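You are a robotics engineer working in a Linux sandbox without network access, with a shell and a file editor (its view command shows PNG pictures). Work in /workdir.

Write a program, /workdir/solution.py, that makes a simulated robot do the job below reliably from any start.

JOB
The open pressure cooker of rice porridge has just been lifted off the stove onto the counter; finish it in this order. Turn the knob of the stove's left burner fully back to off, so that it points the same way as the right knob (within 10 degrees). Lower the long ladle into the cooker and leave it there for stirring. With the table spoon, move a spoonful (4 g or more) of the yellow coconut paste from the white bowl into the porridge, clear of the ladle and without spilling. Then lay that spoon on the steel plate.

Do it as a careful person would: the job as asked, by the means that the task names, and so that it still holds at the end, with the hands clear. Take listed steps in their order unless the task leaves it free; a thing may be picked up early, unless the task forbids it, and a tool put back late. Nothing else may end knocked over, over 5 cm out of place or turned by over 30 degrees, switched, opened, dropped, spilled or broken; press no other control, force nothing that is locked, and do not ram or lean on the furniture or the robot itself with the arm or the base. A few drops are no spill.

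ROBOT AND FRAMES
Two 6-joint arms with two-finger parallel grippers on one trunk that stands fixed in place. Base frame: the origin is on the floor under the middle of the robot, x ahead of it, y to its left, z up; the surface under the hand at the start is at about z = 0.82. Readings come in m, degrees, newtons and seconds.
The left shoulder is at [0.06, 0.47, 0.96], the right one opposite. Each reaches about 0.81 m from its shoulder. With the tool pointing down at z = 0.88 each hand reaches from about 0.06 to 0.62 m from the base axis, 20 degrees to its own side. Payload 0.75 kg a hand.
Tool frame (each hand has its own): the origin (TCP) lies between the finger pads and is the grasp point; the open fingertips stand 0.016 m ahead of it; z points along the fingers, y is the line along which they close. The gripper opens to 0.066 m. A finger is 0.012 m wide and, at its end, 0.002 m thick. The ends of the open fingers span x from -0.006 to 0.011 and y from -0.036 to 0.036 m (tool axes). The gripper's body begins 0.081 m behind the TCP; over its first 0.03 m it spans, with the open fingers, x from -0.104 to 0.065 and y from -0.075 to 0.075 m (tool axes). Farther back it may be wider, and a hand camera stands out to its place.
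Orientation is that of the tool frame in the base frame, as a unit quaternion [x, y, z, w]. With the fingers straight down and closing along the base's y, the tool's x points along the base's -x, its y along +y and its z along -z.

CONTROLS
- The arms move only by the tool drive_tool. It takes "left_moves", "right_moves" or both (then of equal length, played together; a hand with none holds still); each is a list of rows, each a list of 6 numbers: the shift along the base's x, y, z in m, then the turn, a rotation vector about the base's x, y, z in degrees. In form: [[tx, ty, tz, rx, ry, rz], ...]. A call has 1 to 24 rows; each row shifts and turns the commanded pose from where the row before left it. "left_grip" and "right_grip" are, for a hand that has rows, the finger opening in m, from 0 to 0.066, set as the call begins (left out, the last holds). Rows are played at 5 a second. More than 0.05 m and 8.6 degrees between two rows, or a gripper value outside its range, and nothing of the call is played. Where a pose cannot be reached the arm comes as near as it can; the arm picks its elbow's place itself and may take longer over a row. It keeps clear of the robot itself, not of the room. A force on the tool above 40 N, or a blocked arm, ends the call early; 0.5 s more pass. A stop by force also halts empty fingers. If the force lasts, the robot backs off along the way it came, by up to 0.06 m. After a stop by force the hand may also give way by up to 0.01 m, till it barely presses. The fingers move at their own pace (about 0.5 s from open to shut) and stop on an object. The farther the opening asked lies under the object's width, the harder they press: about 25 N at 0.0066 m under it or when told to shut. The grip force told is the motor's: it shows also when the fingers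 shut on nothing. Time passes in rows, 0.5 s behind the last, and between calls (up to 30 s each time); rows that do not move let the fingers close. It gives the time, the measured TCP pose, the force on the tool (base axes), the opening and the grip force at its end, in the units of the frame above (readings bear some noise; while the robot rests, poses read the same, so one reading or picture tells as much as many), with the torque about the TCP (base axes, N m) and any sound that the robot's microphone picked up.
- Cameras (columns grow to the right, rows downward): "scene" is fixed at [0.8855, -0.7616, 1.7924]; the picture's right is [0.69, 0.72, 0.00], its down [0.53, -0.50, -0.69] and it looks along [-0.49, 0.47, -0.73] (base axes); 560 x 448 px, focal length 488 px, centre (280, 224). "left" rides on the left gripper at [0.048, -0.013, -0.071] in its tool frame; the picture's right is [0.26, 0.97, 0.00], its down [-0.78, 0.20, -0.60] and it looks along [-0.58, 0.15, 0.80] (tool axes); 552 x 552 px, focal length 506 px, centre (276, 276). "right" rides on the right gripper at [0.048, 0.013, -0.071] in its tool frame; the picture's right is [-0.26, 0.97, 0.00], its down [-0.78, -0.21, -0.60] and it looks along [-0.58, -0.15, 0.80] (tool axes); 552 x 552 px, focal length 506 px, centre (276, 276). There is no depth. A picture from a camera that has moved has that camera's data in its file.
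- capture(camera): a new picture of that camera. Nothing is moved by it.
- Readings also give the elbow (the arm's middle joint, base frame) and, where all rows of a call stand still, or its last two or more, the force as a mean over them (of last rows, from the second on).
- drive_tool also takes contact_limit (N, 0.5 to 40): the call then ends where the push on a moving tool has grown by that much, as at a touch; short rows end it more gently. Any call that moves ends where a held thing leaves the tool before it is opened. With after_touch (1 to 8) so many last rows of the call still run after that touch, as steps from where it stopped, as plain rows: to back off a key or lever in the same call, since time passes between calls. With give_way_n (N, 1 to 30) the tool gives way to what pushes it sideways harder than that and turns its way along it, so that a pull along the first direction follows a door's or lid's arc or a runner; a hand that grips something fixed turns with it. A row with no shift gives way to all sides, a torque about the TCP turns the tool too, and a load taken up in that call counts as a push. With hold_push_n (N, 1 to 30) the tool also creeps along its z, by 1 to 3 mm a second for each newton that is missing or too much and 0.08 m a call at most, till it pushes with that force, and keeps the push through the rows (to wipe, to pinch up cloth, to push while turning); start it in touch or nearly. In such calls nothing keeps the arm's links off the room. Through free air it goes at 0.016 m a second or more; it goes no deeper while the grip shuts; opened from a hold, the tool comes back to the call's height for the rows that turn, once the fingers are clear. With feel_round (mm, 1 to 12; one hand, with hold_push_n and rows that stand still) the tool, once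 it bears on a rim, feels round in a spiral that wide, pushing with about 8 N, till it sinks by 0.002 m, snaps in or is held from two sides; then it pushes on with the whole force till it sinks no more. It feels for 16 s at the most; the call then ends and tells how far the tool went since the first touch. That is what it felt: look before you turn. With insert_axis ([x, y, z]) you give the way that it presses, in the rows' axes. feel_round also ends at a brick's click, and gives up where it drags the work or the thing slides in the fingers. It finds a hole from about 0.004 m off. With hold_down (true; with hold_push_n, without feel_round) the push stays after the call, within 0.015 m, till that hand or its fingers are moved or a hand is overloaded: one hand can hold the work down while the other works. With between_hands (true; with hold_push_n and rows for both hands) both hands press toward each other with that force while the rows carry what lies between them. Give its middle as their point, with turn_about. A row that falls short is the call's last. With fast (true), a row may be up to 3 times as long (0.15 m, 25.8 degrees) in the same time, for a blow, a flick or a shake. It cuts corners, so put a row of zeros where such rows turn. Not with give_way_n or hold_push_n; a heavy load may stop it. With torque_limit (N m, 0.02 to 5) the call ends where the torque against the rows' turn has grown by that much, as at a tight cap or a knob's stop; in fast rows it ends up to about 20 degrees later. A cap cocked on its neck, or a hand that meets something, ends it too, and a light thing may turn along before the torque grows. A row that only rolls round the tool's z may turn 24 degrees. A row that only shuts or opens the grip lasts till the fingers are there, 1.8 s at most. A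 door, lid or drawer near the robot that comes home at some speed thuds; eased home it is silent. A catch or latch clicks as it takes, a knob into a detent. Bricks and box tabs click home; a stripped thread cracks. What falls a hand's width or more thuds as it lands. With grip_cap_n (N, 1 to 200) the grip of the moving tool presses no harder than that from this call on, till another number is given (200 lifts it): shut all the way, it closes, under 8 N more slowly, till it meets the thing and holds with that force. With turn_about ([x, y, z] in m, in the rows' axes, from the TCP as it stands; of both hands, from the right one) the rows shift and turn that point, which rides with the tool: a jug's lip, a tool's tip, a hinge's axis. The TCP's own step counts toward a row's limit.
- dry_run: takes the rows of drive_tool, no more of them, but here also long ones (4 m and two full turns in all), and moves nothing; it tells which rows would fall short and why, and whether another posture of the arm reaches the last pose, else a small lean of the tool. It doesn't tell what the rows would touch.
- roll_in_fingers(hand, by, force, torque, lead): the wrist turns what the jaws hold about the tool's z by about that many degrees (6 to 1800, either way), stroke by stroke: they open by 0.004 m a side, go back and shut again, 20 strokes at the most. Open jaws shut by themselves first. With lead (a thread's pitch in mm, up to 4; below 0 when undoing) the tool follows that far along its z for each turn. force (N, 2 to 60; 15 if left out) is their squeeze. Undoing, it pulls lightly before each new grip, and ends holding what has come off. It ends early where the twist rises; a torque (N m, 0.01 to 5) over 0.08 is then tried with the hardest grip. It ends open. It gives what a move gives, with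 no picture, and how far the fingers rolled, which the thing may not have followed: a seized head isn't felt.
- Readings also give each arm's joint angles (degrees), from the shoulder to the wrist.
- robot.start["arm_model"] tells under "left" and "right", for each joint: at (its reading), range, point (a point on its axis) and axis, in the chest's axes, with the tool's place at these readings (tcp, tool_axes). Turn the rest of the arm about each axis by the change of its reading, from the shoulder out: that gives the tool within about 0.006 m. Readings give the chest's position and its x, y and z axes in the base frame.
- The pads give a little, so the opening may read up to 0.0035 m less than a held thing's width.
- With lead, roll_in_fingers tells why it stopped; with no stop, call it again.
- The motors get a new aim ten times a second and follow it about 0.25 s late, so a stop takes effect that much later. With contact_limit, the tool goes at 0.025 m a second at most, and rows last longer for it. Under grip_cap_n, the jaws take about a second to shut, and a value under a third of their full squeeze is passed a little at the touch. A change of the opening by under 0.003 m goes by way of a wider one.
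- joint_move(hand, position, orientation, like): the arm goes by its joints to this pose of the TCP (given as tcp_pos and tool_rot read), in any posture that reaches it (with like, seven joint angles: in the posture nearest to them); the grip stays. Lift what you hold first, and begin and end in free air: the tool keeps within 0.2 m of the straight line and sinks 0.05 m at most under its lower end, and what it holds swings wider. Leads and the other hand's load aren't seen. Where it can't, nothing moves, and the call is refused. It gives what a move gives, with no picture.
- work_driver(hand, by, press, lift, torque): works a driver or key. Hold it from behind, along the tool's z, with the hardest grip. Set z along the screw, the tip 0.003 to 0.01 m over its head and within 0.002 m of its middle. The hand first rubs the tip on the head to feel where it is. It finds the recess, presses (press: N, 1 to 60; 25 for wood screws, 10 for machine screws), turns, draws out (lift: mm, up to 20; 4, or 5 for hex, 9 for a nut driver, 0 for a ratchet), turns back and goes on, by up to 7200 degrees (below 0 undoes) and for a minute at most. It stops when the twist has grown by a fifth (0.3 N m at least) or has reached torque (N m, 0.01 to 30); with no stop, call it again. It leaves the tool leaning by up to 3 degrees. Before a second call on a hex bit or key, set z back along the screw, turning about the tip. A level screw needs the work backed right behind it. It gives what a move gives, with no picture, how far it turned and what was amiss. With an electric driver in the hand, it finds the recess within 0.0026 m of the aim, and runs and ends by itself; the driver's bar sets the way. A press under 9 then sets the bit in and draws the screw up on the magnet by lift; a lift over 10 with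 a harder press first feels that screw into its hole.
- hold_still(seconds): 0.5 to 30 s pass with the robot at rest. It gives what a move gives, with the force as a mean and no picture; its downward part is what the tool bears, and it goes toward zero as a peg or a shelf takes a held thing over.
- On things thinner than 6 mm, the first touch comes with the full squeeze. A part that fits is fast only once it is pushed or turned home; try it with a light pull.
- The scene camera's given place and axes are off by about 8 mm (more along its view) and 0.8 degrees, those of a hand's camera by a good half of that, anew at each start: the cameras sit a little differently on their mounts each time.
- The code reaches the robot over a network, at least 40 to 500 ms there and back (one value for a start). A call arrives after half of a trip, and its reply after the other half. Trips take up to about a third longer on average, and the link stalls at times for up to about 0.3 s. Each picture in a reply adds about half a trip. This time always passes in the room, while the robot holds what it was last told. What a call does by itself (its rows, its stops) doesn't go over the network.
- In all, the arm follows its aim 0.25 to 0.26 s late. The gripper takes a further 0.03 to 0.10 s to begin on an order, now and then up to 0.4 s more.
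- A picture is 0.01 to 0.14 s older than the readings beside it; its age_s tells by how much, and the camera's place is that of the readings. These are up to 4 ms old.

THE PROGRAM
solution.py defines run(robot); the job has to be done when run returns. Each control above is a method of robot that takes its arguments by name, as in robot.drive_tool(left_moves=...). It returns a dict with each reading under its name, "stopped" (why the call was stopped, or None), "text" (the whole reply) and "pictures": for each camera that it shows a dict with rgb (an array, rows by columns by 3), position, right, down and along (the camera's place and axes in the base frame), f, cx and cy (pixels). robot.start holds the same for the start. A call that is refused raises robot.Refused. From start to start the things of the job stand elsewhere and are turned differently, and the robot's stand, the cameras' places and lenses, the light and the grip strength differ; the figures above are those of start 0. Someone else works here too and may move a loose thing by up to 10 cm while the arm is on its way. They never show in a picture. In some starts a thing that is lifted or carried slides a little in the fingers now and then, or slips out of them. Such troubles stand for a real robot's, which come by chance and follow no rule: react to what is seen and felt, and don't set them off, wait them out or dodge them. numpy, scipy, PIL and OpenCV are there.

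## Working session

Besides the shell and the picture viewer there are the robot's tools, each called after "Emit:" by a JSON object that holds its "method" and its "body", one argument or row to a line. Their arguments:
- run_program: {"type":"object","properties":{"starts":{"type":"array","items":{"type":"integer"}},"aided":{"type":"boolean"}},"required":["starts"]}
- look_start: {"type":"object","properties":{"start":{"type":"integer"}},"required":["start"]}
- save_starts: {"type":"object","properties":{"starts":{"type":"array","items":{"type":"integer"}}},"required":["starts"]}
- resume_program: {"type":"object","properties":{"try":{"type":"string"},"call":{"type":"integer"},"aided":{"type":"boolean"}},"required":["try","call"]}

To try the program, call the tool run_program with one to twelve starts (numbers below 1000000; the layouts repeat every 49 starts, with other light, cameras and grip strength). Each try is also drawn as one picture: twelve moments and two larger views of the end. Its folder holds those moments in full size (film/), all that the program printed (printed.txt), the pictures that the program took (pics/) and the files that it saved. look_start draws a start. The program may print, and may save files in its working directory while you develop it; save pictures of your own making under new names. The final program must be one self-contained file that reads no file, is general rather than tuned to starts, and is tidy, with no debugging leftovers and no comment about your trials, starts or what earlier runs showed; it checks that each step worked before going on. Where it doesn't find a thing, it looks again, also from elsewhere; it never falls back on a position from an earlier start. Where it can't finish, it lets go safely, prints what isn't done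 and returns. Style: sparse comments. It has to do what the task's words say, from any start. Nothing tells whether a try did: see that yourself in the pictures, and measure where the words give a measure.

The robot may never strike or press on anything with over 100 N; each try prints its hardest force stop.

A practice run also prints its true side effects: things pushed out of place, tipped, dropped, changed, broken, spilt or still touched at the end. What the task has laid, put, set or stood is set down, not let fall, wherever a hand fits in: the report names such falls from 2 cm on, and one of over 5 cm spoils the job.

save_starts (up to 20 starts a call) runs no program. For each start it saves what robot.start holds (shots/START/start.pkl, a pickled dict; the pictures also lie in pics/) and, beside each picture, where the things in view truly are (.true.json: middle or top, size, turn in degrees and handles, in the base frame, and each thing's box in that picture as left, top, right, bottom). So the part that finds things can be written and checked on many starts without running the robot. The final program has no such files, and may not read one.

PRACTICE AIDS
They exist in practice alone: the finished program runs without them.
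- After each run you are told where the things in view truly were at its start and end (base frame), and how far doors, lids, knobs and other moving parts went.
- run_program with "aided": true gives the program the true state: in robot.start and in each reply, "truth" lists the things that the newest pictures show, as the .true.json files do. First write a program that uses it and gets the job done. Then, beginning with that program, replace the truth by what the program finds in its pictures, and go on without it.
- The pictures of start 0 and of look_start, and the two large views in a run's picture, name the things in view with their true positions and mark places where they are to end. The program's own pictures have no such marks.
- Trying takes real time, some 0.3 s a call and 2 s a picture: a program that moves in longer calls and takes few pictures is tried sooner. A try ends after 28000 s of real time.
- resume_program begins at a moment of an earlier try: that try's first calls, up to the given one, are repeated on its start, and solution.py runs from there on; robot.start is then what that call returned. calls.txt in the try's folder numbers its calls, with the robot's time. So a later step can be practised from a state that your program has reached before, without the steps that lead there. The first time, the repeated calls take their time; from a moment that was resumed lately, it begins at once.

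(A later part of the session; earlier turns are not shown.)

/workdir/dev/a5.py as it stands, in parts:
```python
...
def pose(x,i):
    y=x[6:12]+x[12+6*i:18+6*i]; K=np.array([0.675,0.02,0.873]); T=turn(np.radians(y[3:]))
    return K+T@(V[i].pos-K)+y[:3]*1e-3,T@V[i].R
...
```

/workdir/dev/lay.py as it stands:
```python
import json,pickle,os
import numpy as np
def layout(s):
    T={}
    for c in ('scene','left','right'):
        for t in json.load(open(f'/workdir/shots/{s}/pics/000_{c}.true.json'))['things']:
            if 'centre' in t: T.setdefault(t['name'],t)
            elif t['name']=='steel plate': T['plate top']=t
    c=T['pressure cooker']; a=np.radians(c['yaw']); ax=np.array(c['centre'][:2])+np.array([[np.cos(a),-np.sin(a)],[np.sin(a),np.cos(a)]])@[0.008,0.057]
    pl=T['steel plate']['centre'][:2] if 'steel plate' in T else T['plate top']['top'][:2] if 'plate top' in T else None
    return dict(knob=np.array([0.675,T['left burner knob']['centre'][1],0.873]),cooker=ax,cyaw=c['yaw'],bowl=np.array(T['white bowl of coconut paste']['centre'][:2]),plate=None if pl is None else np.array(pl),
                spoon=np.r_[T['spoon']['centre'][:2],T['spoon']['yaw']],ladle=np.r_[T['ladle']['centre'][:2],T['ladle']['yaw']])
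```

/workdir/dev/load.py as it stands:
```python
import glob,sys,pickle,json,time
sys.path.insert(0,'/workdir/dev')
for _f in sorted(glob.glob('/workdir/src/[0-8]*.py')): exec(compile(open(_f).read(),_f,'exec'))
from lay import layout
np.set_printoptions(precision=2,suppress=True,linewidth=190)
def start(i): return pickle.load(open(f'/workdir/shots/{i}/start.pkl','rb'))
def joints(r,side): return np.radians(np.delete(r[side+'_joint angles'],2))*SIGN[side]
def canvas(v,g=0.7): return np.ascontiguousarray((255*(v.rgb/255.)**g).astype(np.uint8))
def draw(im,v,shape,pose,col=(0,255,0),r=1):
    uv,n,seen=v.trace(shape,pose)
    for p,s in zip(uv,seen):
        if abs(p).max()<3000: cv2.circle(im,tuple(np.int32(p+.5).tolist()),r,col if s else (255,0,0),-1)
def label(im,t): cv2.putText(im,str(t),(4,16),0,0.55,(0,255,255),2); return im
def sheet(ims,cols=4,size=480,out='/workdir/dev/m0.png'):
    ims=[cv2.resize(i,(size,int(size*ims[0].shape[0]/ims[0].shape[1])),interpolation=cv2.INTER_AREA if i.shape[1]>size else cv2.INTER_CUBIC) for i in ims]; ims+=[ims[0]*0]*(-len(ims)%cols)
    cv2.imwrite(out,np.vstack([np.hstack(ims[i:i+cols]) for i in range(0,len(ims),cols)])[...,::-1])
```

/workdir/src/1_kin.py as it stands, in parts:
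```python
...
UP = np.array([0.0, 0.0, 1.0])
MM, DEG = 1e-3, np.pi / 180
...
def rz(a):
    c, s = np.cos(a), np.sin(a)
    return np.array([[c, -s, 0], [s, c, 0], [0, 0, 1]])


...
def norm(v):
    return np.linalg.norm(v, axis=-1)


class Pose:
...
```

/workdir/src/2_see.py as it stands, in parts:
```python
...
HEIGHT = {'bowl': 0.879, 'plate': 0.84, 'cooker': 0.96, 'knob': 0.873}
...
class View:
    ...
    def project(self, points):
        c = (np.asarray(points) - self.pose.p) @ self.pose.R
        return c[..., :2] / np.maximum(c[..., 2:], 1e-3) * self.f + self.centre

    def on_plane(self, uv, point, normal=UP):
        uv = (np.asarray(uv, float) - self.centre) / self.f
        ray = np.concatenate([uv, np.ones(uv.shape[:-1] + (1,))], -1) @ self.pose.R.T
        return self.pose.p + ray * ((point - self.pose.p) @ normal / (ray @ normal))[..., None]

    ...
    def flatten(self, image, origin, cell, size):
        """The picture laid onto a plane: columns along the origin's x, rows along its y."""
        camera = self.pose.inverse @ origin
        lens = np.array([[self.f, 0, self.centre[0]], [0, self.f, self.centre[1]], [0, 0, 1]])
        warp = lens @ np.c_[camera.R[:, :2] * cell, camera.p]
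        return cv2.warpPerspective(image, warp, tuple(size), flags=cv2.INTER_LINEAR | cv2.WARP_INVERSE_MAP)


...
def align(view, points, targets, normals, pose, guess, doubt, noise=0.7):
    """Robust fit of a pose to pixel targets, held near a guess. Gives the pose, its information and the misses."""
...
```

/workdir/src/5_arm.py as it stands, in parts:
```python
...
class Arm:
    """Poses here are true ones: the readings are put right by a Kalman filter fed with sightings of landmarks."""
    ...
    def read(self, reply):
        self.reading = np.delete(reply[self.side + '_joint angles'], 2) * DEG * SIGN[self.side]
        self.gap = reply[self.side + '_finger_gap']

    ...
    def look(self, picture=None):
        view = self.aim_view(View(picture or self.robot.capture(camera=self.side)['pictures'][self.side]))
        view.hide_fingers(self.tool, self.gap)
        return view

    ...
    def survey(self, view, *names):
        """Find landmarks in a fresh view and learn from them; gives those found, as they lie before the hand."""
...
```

View /workdir/dev/m0.png

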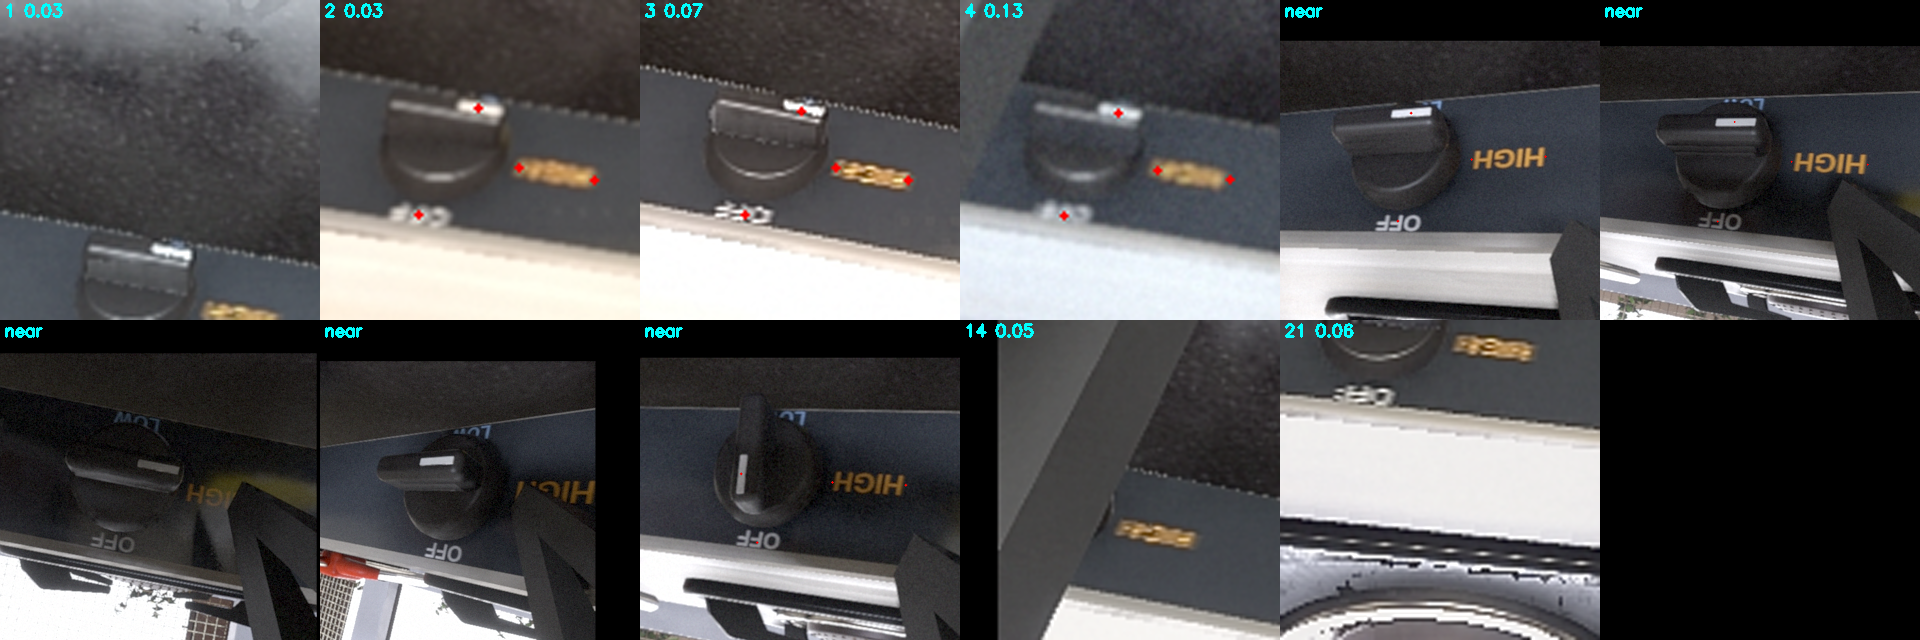

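```bash
cd /workdir; cat >> dev/load.py <<'E'
class Fake:
    def __init__(s,L): s.start=L[0][2]
def load(run):
    d=glob.glob(f'/workdir/runs/{run}*')[0]; return pickle.load(open(d+'/log.pkl','rb'))
def views(run,side='left'):
    """(index, arm, picture, truth) for each capture of that side; the arm holds the latest readings."""
    L=load(run); arm=Arm(Fake(L),side); T={}
    for i,(n,k,r) in enumerate(L):
        for t in r.get('truth',[]):
            if 'centre' in t: T[t['name']]=t
        if side+'_finger_gap' in r: arm.read(r)
        if side in r.get('pictures',{}): yield i,arm,r['pictures'][side],dict(T)
def place(T,name):
    key={'bowl':'white bowl of coconut paste','plate':'steel plate','cooker':'pressure cooker','knob':'left burner knob'}.get(name,name)
    if key not in T: return np.full(3,np.nan)
    t=T[key]; c=np.array(t['centre'])
    if name=='cooker': c=c+rz(t['yaw']*DEG)@[0.008,0.057,0]
    if name=='knob': c[0]+=0.009
    if name in HEIGHT: c[2]=HEIGHT[name]
    return c
E
python3 - <<'E'
exec(open('/workdir/dev/load.py').read())
ims=[]
for i,arm,pic,T in views('015_start5'):
    v=arm.look(pic); f=arm.survey(v,'bowl','knob'); im=canvas(v); im[v.free<0.5]//=2; ims.append(label(im,f'{i} {list(f)}'))
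sheet(ims[1:],3,552)
E
```

```text
(no output)
```

View /workdir/dev/m0.png

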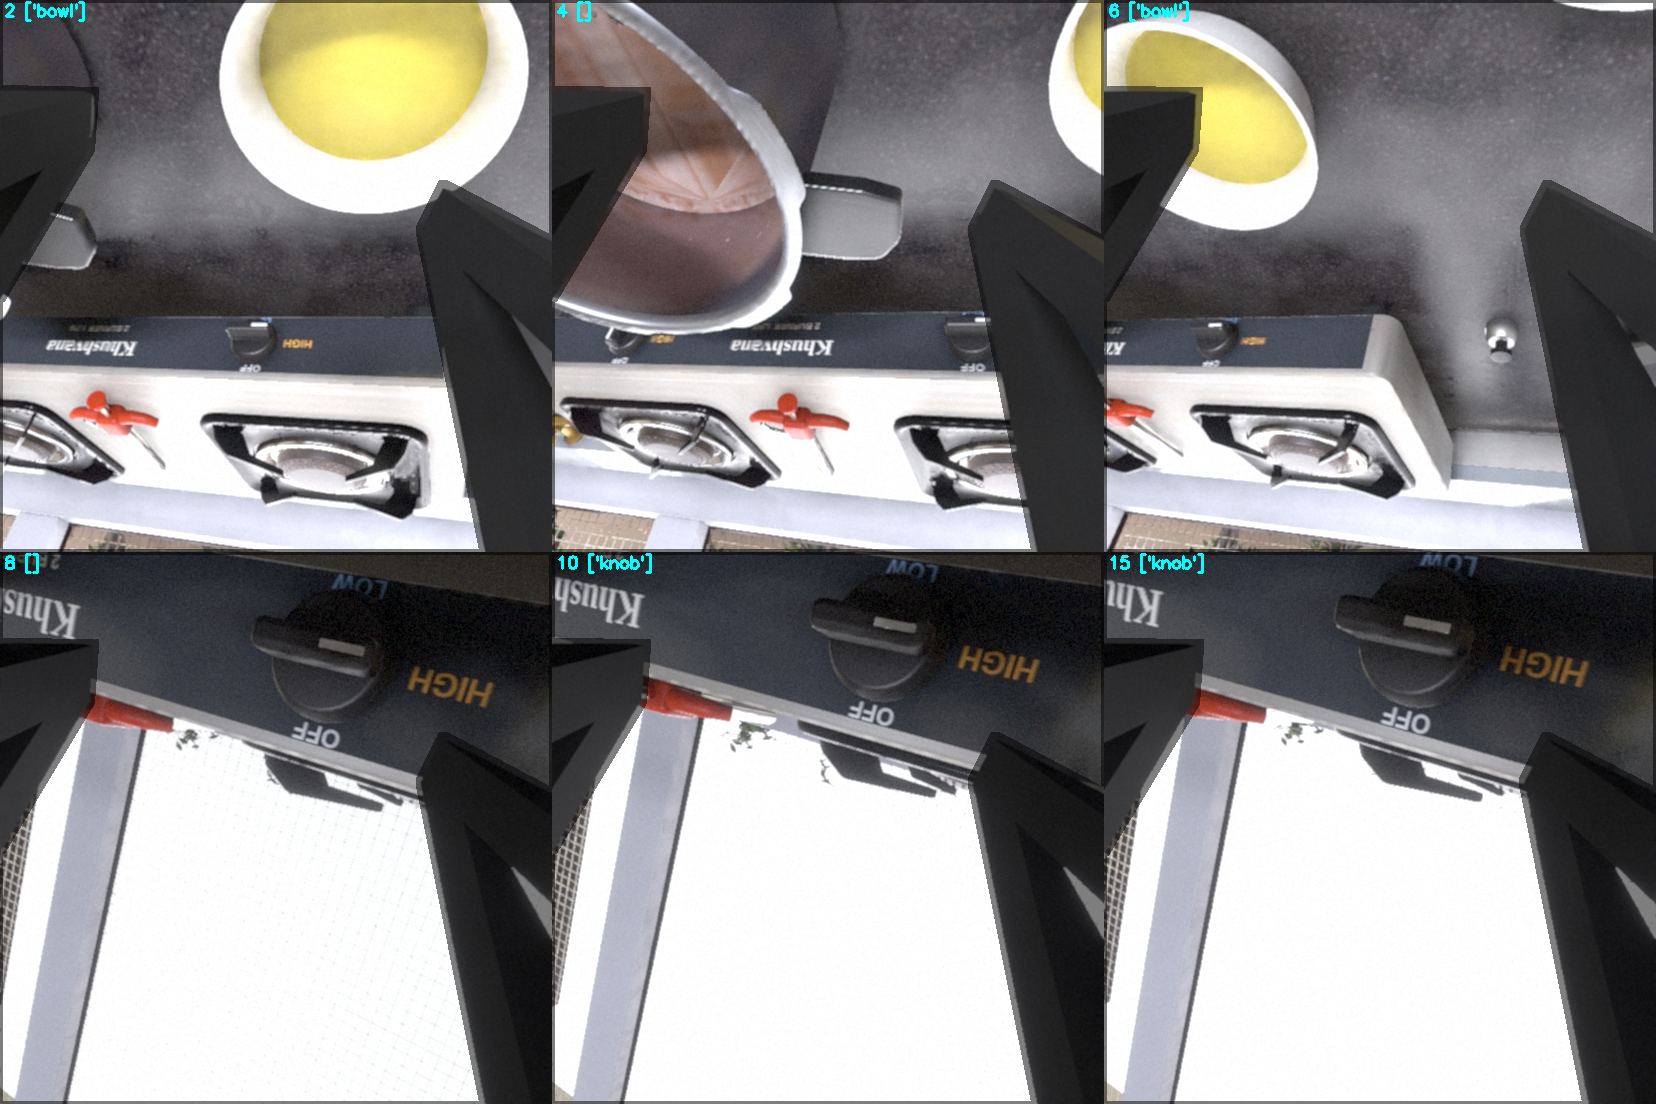

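```bash
cd /workdir/src; cat > 3_knob.py <<'E'
# ---------------------------------------------------------------- the knob's dial

# The dial's frame lies on the stove's front at the knob's axis, with the base's axes.
HIGH_ENDS = np.array([[0, 23.0, 0], [0, 47.4, 0]]) * MM
OFF_LABEL = np.array([0, 0, 23.4]) * MM
FIN_FRONT, MARK_RADIUS = -26 * MM, 9.4 * MM
FACING = np.array([[0, 0, 1.0], [1, 0, 0], [0, 1, 0]])


def print_at(view, image, dial, middle, size, wider, gaps):
    """Middle and half of the long axis, in the dial's frame, of the brightest print in a window (sizes in mm).

    What is wider than the given box is background; gaps between letters are closed."""
    cell = 0.4

    def box(*sides):
        return np.ones([int(side / cell / 2) * 2 + 1 for side in sides[::-1]], np.uint8)

    window = Pose(middle - np.r_[0, size] * MM / 2, FACING)
    flat, free = (view.flatten(a, dial @ window, cell * MM, np.int32(np.divide(size, cell))) for a in (image, view.free))
    flat = cv2.morphologyEx(flat, cv2.MORPH_TOPHAT, box(*wider)) * free
    flat -= np.median(flat)
    peak = np.sort(flat, None)[-60]
    count, labels = cv2.connectedComponents(cv2.morphologyEx(np.uint8(flat > 0.5 * peak), cv2.MORPH_CLOSE, box(gaps, gaps)))
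    if peak < 8 or count < 2:
        return None
    weight = np.clip(flat / peak - 0.25, 0, 0.5)
    patch = cv2.dilate(np.uint8(labels == np.bincount(labels.flat, weight.flat)[1:].argmax() + 1), box(1, 1))
    rows, columns = np.nonzero(patch)
    if free[rows, columns].min() < 0.5:
        return None
    at, weight = np.c_[columns, rows] * cell * MM, weight[rows, columns]
    sizes, axes = np.linalg.eigh(np.cov(at.T, aweights=weight, ddof=0))
    return window @ np.r_[np.average(at, 0, weight), 0], np.r_[0, axes[:, 1] * np.sqrt(3 * sizes[1])]


def read_dial(view, orange, guess, doubt):
    """Fit the dial to its HIGH and OFF prints and the knob's mark; the pose carries the knob's angle from OFF."""
    white, dial = cv2.GaussianBlur(view.rgb.min(2), (0, 0), 0.7), guess
    for stage in range(5):
        angle = None
        high = print_at(view, orange, dial, HIGH_ENDS.mean(0), (46, 24), (12, 12), 4)
        if high is None or not 0.008 < abs(high[1][1]) < 0.018:
            return None
        half = high[1] * np.sign(high[1][1])
        pairs = list(zip(HIGH_ENDS, (high[0] - half, high[0] + half)))
        off = stage > 0 and print_at(view, white, dial, OFF_LABEL, (36, 14), (18, 0), 3)
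        if off and 0.004 < abs(off[1][1]) < 0.01:
            pairs.append((OFF_LABEL, off[0]))
        mark = stage > 1 and print_at(view, white, dial, np.array([FIN_FRONT, 0.005, 0.005]), (32, 32), (8, 8), 0)
        if mark and 0.004 < norm(mark[1]) < 0.011:
            along = mark[1] * np.sign(mark[1] @ [0, 1, 1]) / norm(mark[1])
            angle = np.arctan2(along[1], along[2]) / DEG
            pairs.append((along * MARK_RADIUS + [FIN_FRONT, 0, 0], mark[0]))
        points, seen = (np.repeat(part, 2, 0) for part in zip(*pairs))
        noise = 0.5 + 0.25 * MM * view.f / norm(dial.p - view.pose.p)
        dial, information, miss = align(view, points, view.project(dial @ seen), np.tile(np.eye(2), (len(pairs), 1)),
                                        dial, guess, doubt, noise)
    agree = np.abs(miss).reshape(-1, 2).max(1) < 4 * noise
    dial.information, dial.support, dial.angle = information, agree.sum() / 4, angle if agree[-1] else None
    return dial


def find_dial(view, doubt, near=None):
    """The dial of the leftmost knob in the picture, or of the one near a place."""
    r, g, b = np.moveaxis(cv2.GaussianBlur(view.rgb, (0, 0), 0.8), -1, 0)
    orange = np.min([r - b, 2 * (g - b), 3 * (r - g)], 0)
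    blur = 0.003 * view.f / (0.45 if near is None else norm(near - view.pose.p))
    tint = np.maximum(orange, -10) / (r + 40) * view.free
    score = cv2.GaussianBlur(tint, (0, 0), blur) - cv2.GaussianBlur(tint, (0, 0), 4 * blur)
    peaks = np.argwhere((score == cv2.dilate(score, np.ones((int(6 * blur),) * 2, np.uint8))) & (score > 0.03))
    found = []
    for uv in sorted(peaks[:, ::-1], key=lambda uv: -score[uv[1], uv[0]]):
        plane = (UP * HEIGHT['knob'], UP) if near is None else (near, FACING[:, 2])
        place = view.on_plane(uv, *plane) - HIGH_ENDS.mean(0)
        if (0.5 < place[0] < 0.8 if near is None else norm(place - near) < 0.07) and len(found) < 5:
            found.append(read_dial(view, orange, Pose(place), doubt))
    found = [dial for dial in found if dial and dial.support > 0.7]
    return max(found, key=lambda dial: dial.support + dial.p[1], default=None)


E
cd ../dev; python3 t3.py | sed 's/array//g;s/np.float64//g' | grep -E "None|near|^[1-5] "; python3 - <<'E'
exec(open('/workdir/dev/load.py').read())
for i,arm,pic,T in views('015_start5'):
    v=arm.look(pic); t=time.time(); f=arm.survey(v,'bowl','knob'); d=f.get('knob'); print(i,d and ((d.p-place(T,'knob'))*1e3,d.angle,d.support),T['left burner knob']['now'],round(time.time()-t,2))
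E
```

```text
0 0.12 None
1 0.11 None
2 0.11 (([  0.83, -27.26,   0.19]), ([ 0.15, -0.04, -0.59]), (90.6), (1.0))
3 0.11 (([19.97, -1.58,  2.57]), ([ 1.06, -0.96, -1.17]), (88.5), (1.0))
4 0.10 (([-11.8 , -27.05,  -3.68]), ([ 0.29,  0.16, -0.76]), (88.5), (1.0))
5 0.10 (([ -5.54, -30.9 ,  -1.21]), ([ 1.07, -0.32, -1.29]), (88.3), (1.0))
near (([ 1.3 , -1.93,  1.94]), ([ 1.64, -2.1 , -3.5 ]), (88.9), (1.0))
near None
near None
near None
near (([ 0.73, -1.37,  1.31]), ([ 2.47, -1.03, -1.89]), (5.4), (1.0))
14 0.11 None
28 0.10 None
29 0.09 None
39 0.09 None
0 (array([ -7.45, -11.94,  -0.72]), np.float64(88.2960626357537), np.float64(1.0)) 90.0 0.16
2 (array([-3.04, -1.13, -1.41]), np.float64(88.92766564952912), np.float64(1.0)) 90.0 0.19
4 None 90.0 0.06
6 (array([-0.7 , -4.36, -2.32]), np.float64(88.68281369556387), np.float64(1.0)) 90.0 0.19
8 (array([ 0.15, -0.26, -0.28]), None, np.float64(0.75)) 90.0 0.16
10 (array([-0.73, -0.63, -0.59]), None, np.float64(0.75)) 90.0 0.17
15 None 90.3 0.16
```

```bash
cd /workdir; ls; ls src dev runs; wc -l src/*.py dev/*.py; cat src/1_kin.py
```

```text
__pycache__
dev
pics
runs
shots
solution.py
src
start0
dev:
a1.py
a2.py
a3.py
a4.py
a5.py
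a6.py
a7.py
b1.py
b2.py
b3.py
b4.py
dbg.py
e1.py
e2.py
e3.py
e4.py
e5.py
e6.py
e7.py
e8.py
e9.py
kin.py
lay.py
load.py
m0.png
m1.png
mk.sh
mont.py
poses.pkl
t1.py
t2.py
t3.py
tab.py
vis0.py
x1.py
xarm.py
xlib.py

runs:
003_start2
004_start2
005_start2
005_start4
005_start5
006_start5
007_start5
008_start5
009_start5
010_start5
011_start2
011_start4
011_start5
012_start5
013_start5
014_start1
014_start2
014_start3
014_start4
014_start5
015_start5

src:
1_kin.py
2_see.py
3_knob.py
5_arm.py
6_job.py
  140 src/1_kin.py
  230 src/2_see.py
   81 src/3_knob.py
  262 src/5_arm.py
   73 src/6_job.py
   28 dev/a1.py
   14 dev/a2.py
   39 dev/a3.py
   23 dev/a4.py
   35 dev/a5.py
   12 dev/a6.py
   15 dev/a7.py
   47 dev/b1.py
   17 dev/b2.py
   44 dev/b3.py
   29 dev/b4.py
   48 dev/dbg.py
   35 dev/e1.py
   24 dev/e2.py
   15 dev/e3.py
   17 dev/e4.py
   15 dev/e5.py
   19 dev/e6.py
   18 dev/e7.py
    5 dev/e8.py
    4 dev/e9.py
   63 dev/kin.py
   12 dev/lay.py
   36 dev/load.py
   13 dev/mont.py
   16 dev/t1.py
   16 dev/t2.py
   21 dev/t3.py
   19 dev/tab.py
   31 dev/vis0.py
    6 dev/x1.py
   66 dev/xarm.py
   34 dev/xlib.py
 1622 total
"""Turn the left burner off, put the ladle in the cooker, add a spoonful of paste, lay the spoon on the plate."""
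import itertools

import cv2
import numpy as np
from scipy.ndimage import map_coordinates
from scipy.spatial.transform import Rotation

COUNTER = 0.82
UP = np.array([0.0, 0.0, 1.0])
MM, DEG = 1e-3, np.pi / 180
OPEN = 0.066


class Trouble(Exception):
    """A step cannot be finished."""


# ---------------------------------------------------------------- geometry

def rx(a):
    c, s = np.cos(a), np.sin(a)
    return np.array([[1, 0, 0], [0, c, -s], [0, s, c]])


def ry(a):
    c, s = np.cos(a), np.sin(a)
    return np.array([[c, 0, s], [0, 1, 0], [-s, 0, c]])


def rz(a):
    c, s = np.cos(a), np.sin(a)
    return np.array([[c, -s, 0], [s, c, 0], [0, 0, 1]])


def turn(w):
    return Rotation.from_rotvec(w).as_matrix()


def rotvec(R):
    return Rotation.from_matrix(R).as_rotvec()


def norm(v):
    return np.linalg.norm(v, axis=-1)


class Pose:
    def __init__(self, p=(0, 0, 0), R=np.eye(3)):
        self.p, self.R = np.array(p, float), R

    def __matmul__(self, other):
        if isinstance(other, Pose):
            return Pose(self.p + self.R @ other.p, self.R @ other.R)
        return self.p + np.asarray(other) @ self.R.T

    def __add__(self, shift):
        return Pose(self.p + shift, self.R)

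    @property
    def inverse(self):
        return Pose(-self.R.T @ self.p, self.R.T)

    @property
    def heading(self):
        return np.arctan2(self.R[1, 0], self.R[0, 0]) / DEG

    def nudged(self, x):
        return Pose(self.p + x[:3], turn(x[3:]) @ self.R)

    def to(self, other):
        return np.r_[other.p - self.p, rotvec(other.R @ self.R.T)]


def lying(p, heading, dip=0.0, roll=0.0):
    """Pose of a thing whose x runs along the heading, dipped below level and rolled about itself."""
    return Pose(p, rz(heading * DEG) @ ry(dip * DEG) @ rx(roll * DEG))


def pointing(heading, dip, roll=0.0):
    """Tool axes with the fingers along the heading, dipped below level, and the camera underneath."""
    return rz(heading * DEG) @ ry((90 + dip) * DEG) @ rz(roll * DEG)


# ---------------------------------------------------------------- arm kinematics

UPPER, UPPER_SKEW, FORE, HAND = 0.3059, 11.23 * DEG, 0.30, 0.1998
LIMITS = np.array([[-170, 170], [-100, 68], [30, 172], [-170, 170], [6, 122], [-170, 170]]) * DEG
SHOULDER = {'left': np.array([0.06, 0.47, 0.96]), 'right': np.array([0.06, -0.47, 0.96])}
SIGN = {'left': np.array([-1, 1, 1, -1, 1, -1]), 'right': np.ones(6)}
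MOUNT = {'left': Pose([0.048, -0.0127, -0.071], turn(np.array([-31.19, -23.97, 72.45]) * DEG)),
         'right': Pose([0.048, 0.0127, -0.071], turn(np.array([-25.67, -33.40, 100.81]) * DEG))}
TIP = np.array([0.003, 0.0, 0.016])


def chain(side, q):
    """Tool pose, and a point on each joint's axis and that axis."""
    waist = rz(q[0])
    elbow = SHOULDER[side] + waist @ ry(q[1] + UPPER_SKEW)[:, 2] * UPPER
    fore = waist @ ry(q[1] + q[2]) @ rz(q[3])
    wrist = elbow + fore[:, 2] * FORE
    R = fore @ ry(q[4]) @ rz(q[5])
    points = np.array([SHOULDER[side], SHOULDER[side], elbow, wrist, wrist, wrist])
    axes = np.array([UP, waist[:, 1], waist[:, 1], fore[:, 2], fore[:, 1], R[:, 2]])
    return Pose(wrist + R[:, 2] * HAND, R), points, axes


def forward(side, q):
    return chain(side, q)[0]


def solve_joints(side, tool):
    """Joint angles for a tool pose, or None where it is out of range."""
    w = tool.p - tool.R[:, 2] * HAND - SHOULDER[side]
    c = (w @ w - UPPER ** 2 - FORE ** 2) / (2 * UPPER * FORE)
    if abs(c) > 1:
        return None
    bend = np.arccos(c)
    waist = np.arctan2(w[1], w[0])
    shoulder = np.arccos(w[2] / norm(w)) - np.arctan2(FORE * np.sin(bend), UPPER + FORE * c) - UPPER_SKEW
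    M = (rz(waist) @ ry(shoulder + bend + UPPER_SKEW)).T @ tool.R
    q = np.array([waist, shoulder, bend + UPPER_SKEW, np.arctan2(M[1, 2], M[0, 2]),
                  np.arccos(np.clip(M[2, 2], -1, 1)), np.arctan2(M[2, 1], -M[2, 0])])
    return q if (q > LIMITS[:, 0]).all() and (q < LIMITS[:, 1]).all() else None


def shoulder_load(side, q):
    tool, points, _ = chain(side, q)
    out = (np.array([points[2], points[3], tool.p]) - SHOULDER[side]) @ [np.cos(q[0]), np.sin(q[0]), 0]
    return out @ [8.3, 8.8, 4.4]


def trailing(side, q, sliding):
    """How far the soft joints stay behind their command, by gravity and by friction."""
    load = shoulder_load(side, q)
    sag = np.array([0, -0.17 * load, -0.4, 0, -0.25, 0])
    friction = np.array([0.14, 0.3 + 0.115 * abs(load), 0.55, 0.2, 0.3, 0.15])
    return (sag + 0.85 * friction * sliding) * DEG
```

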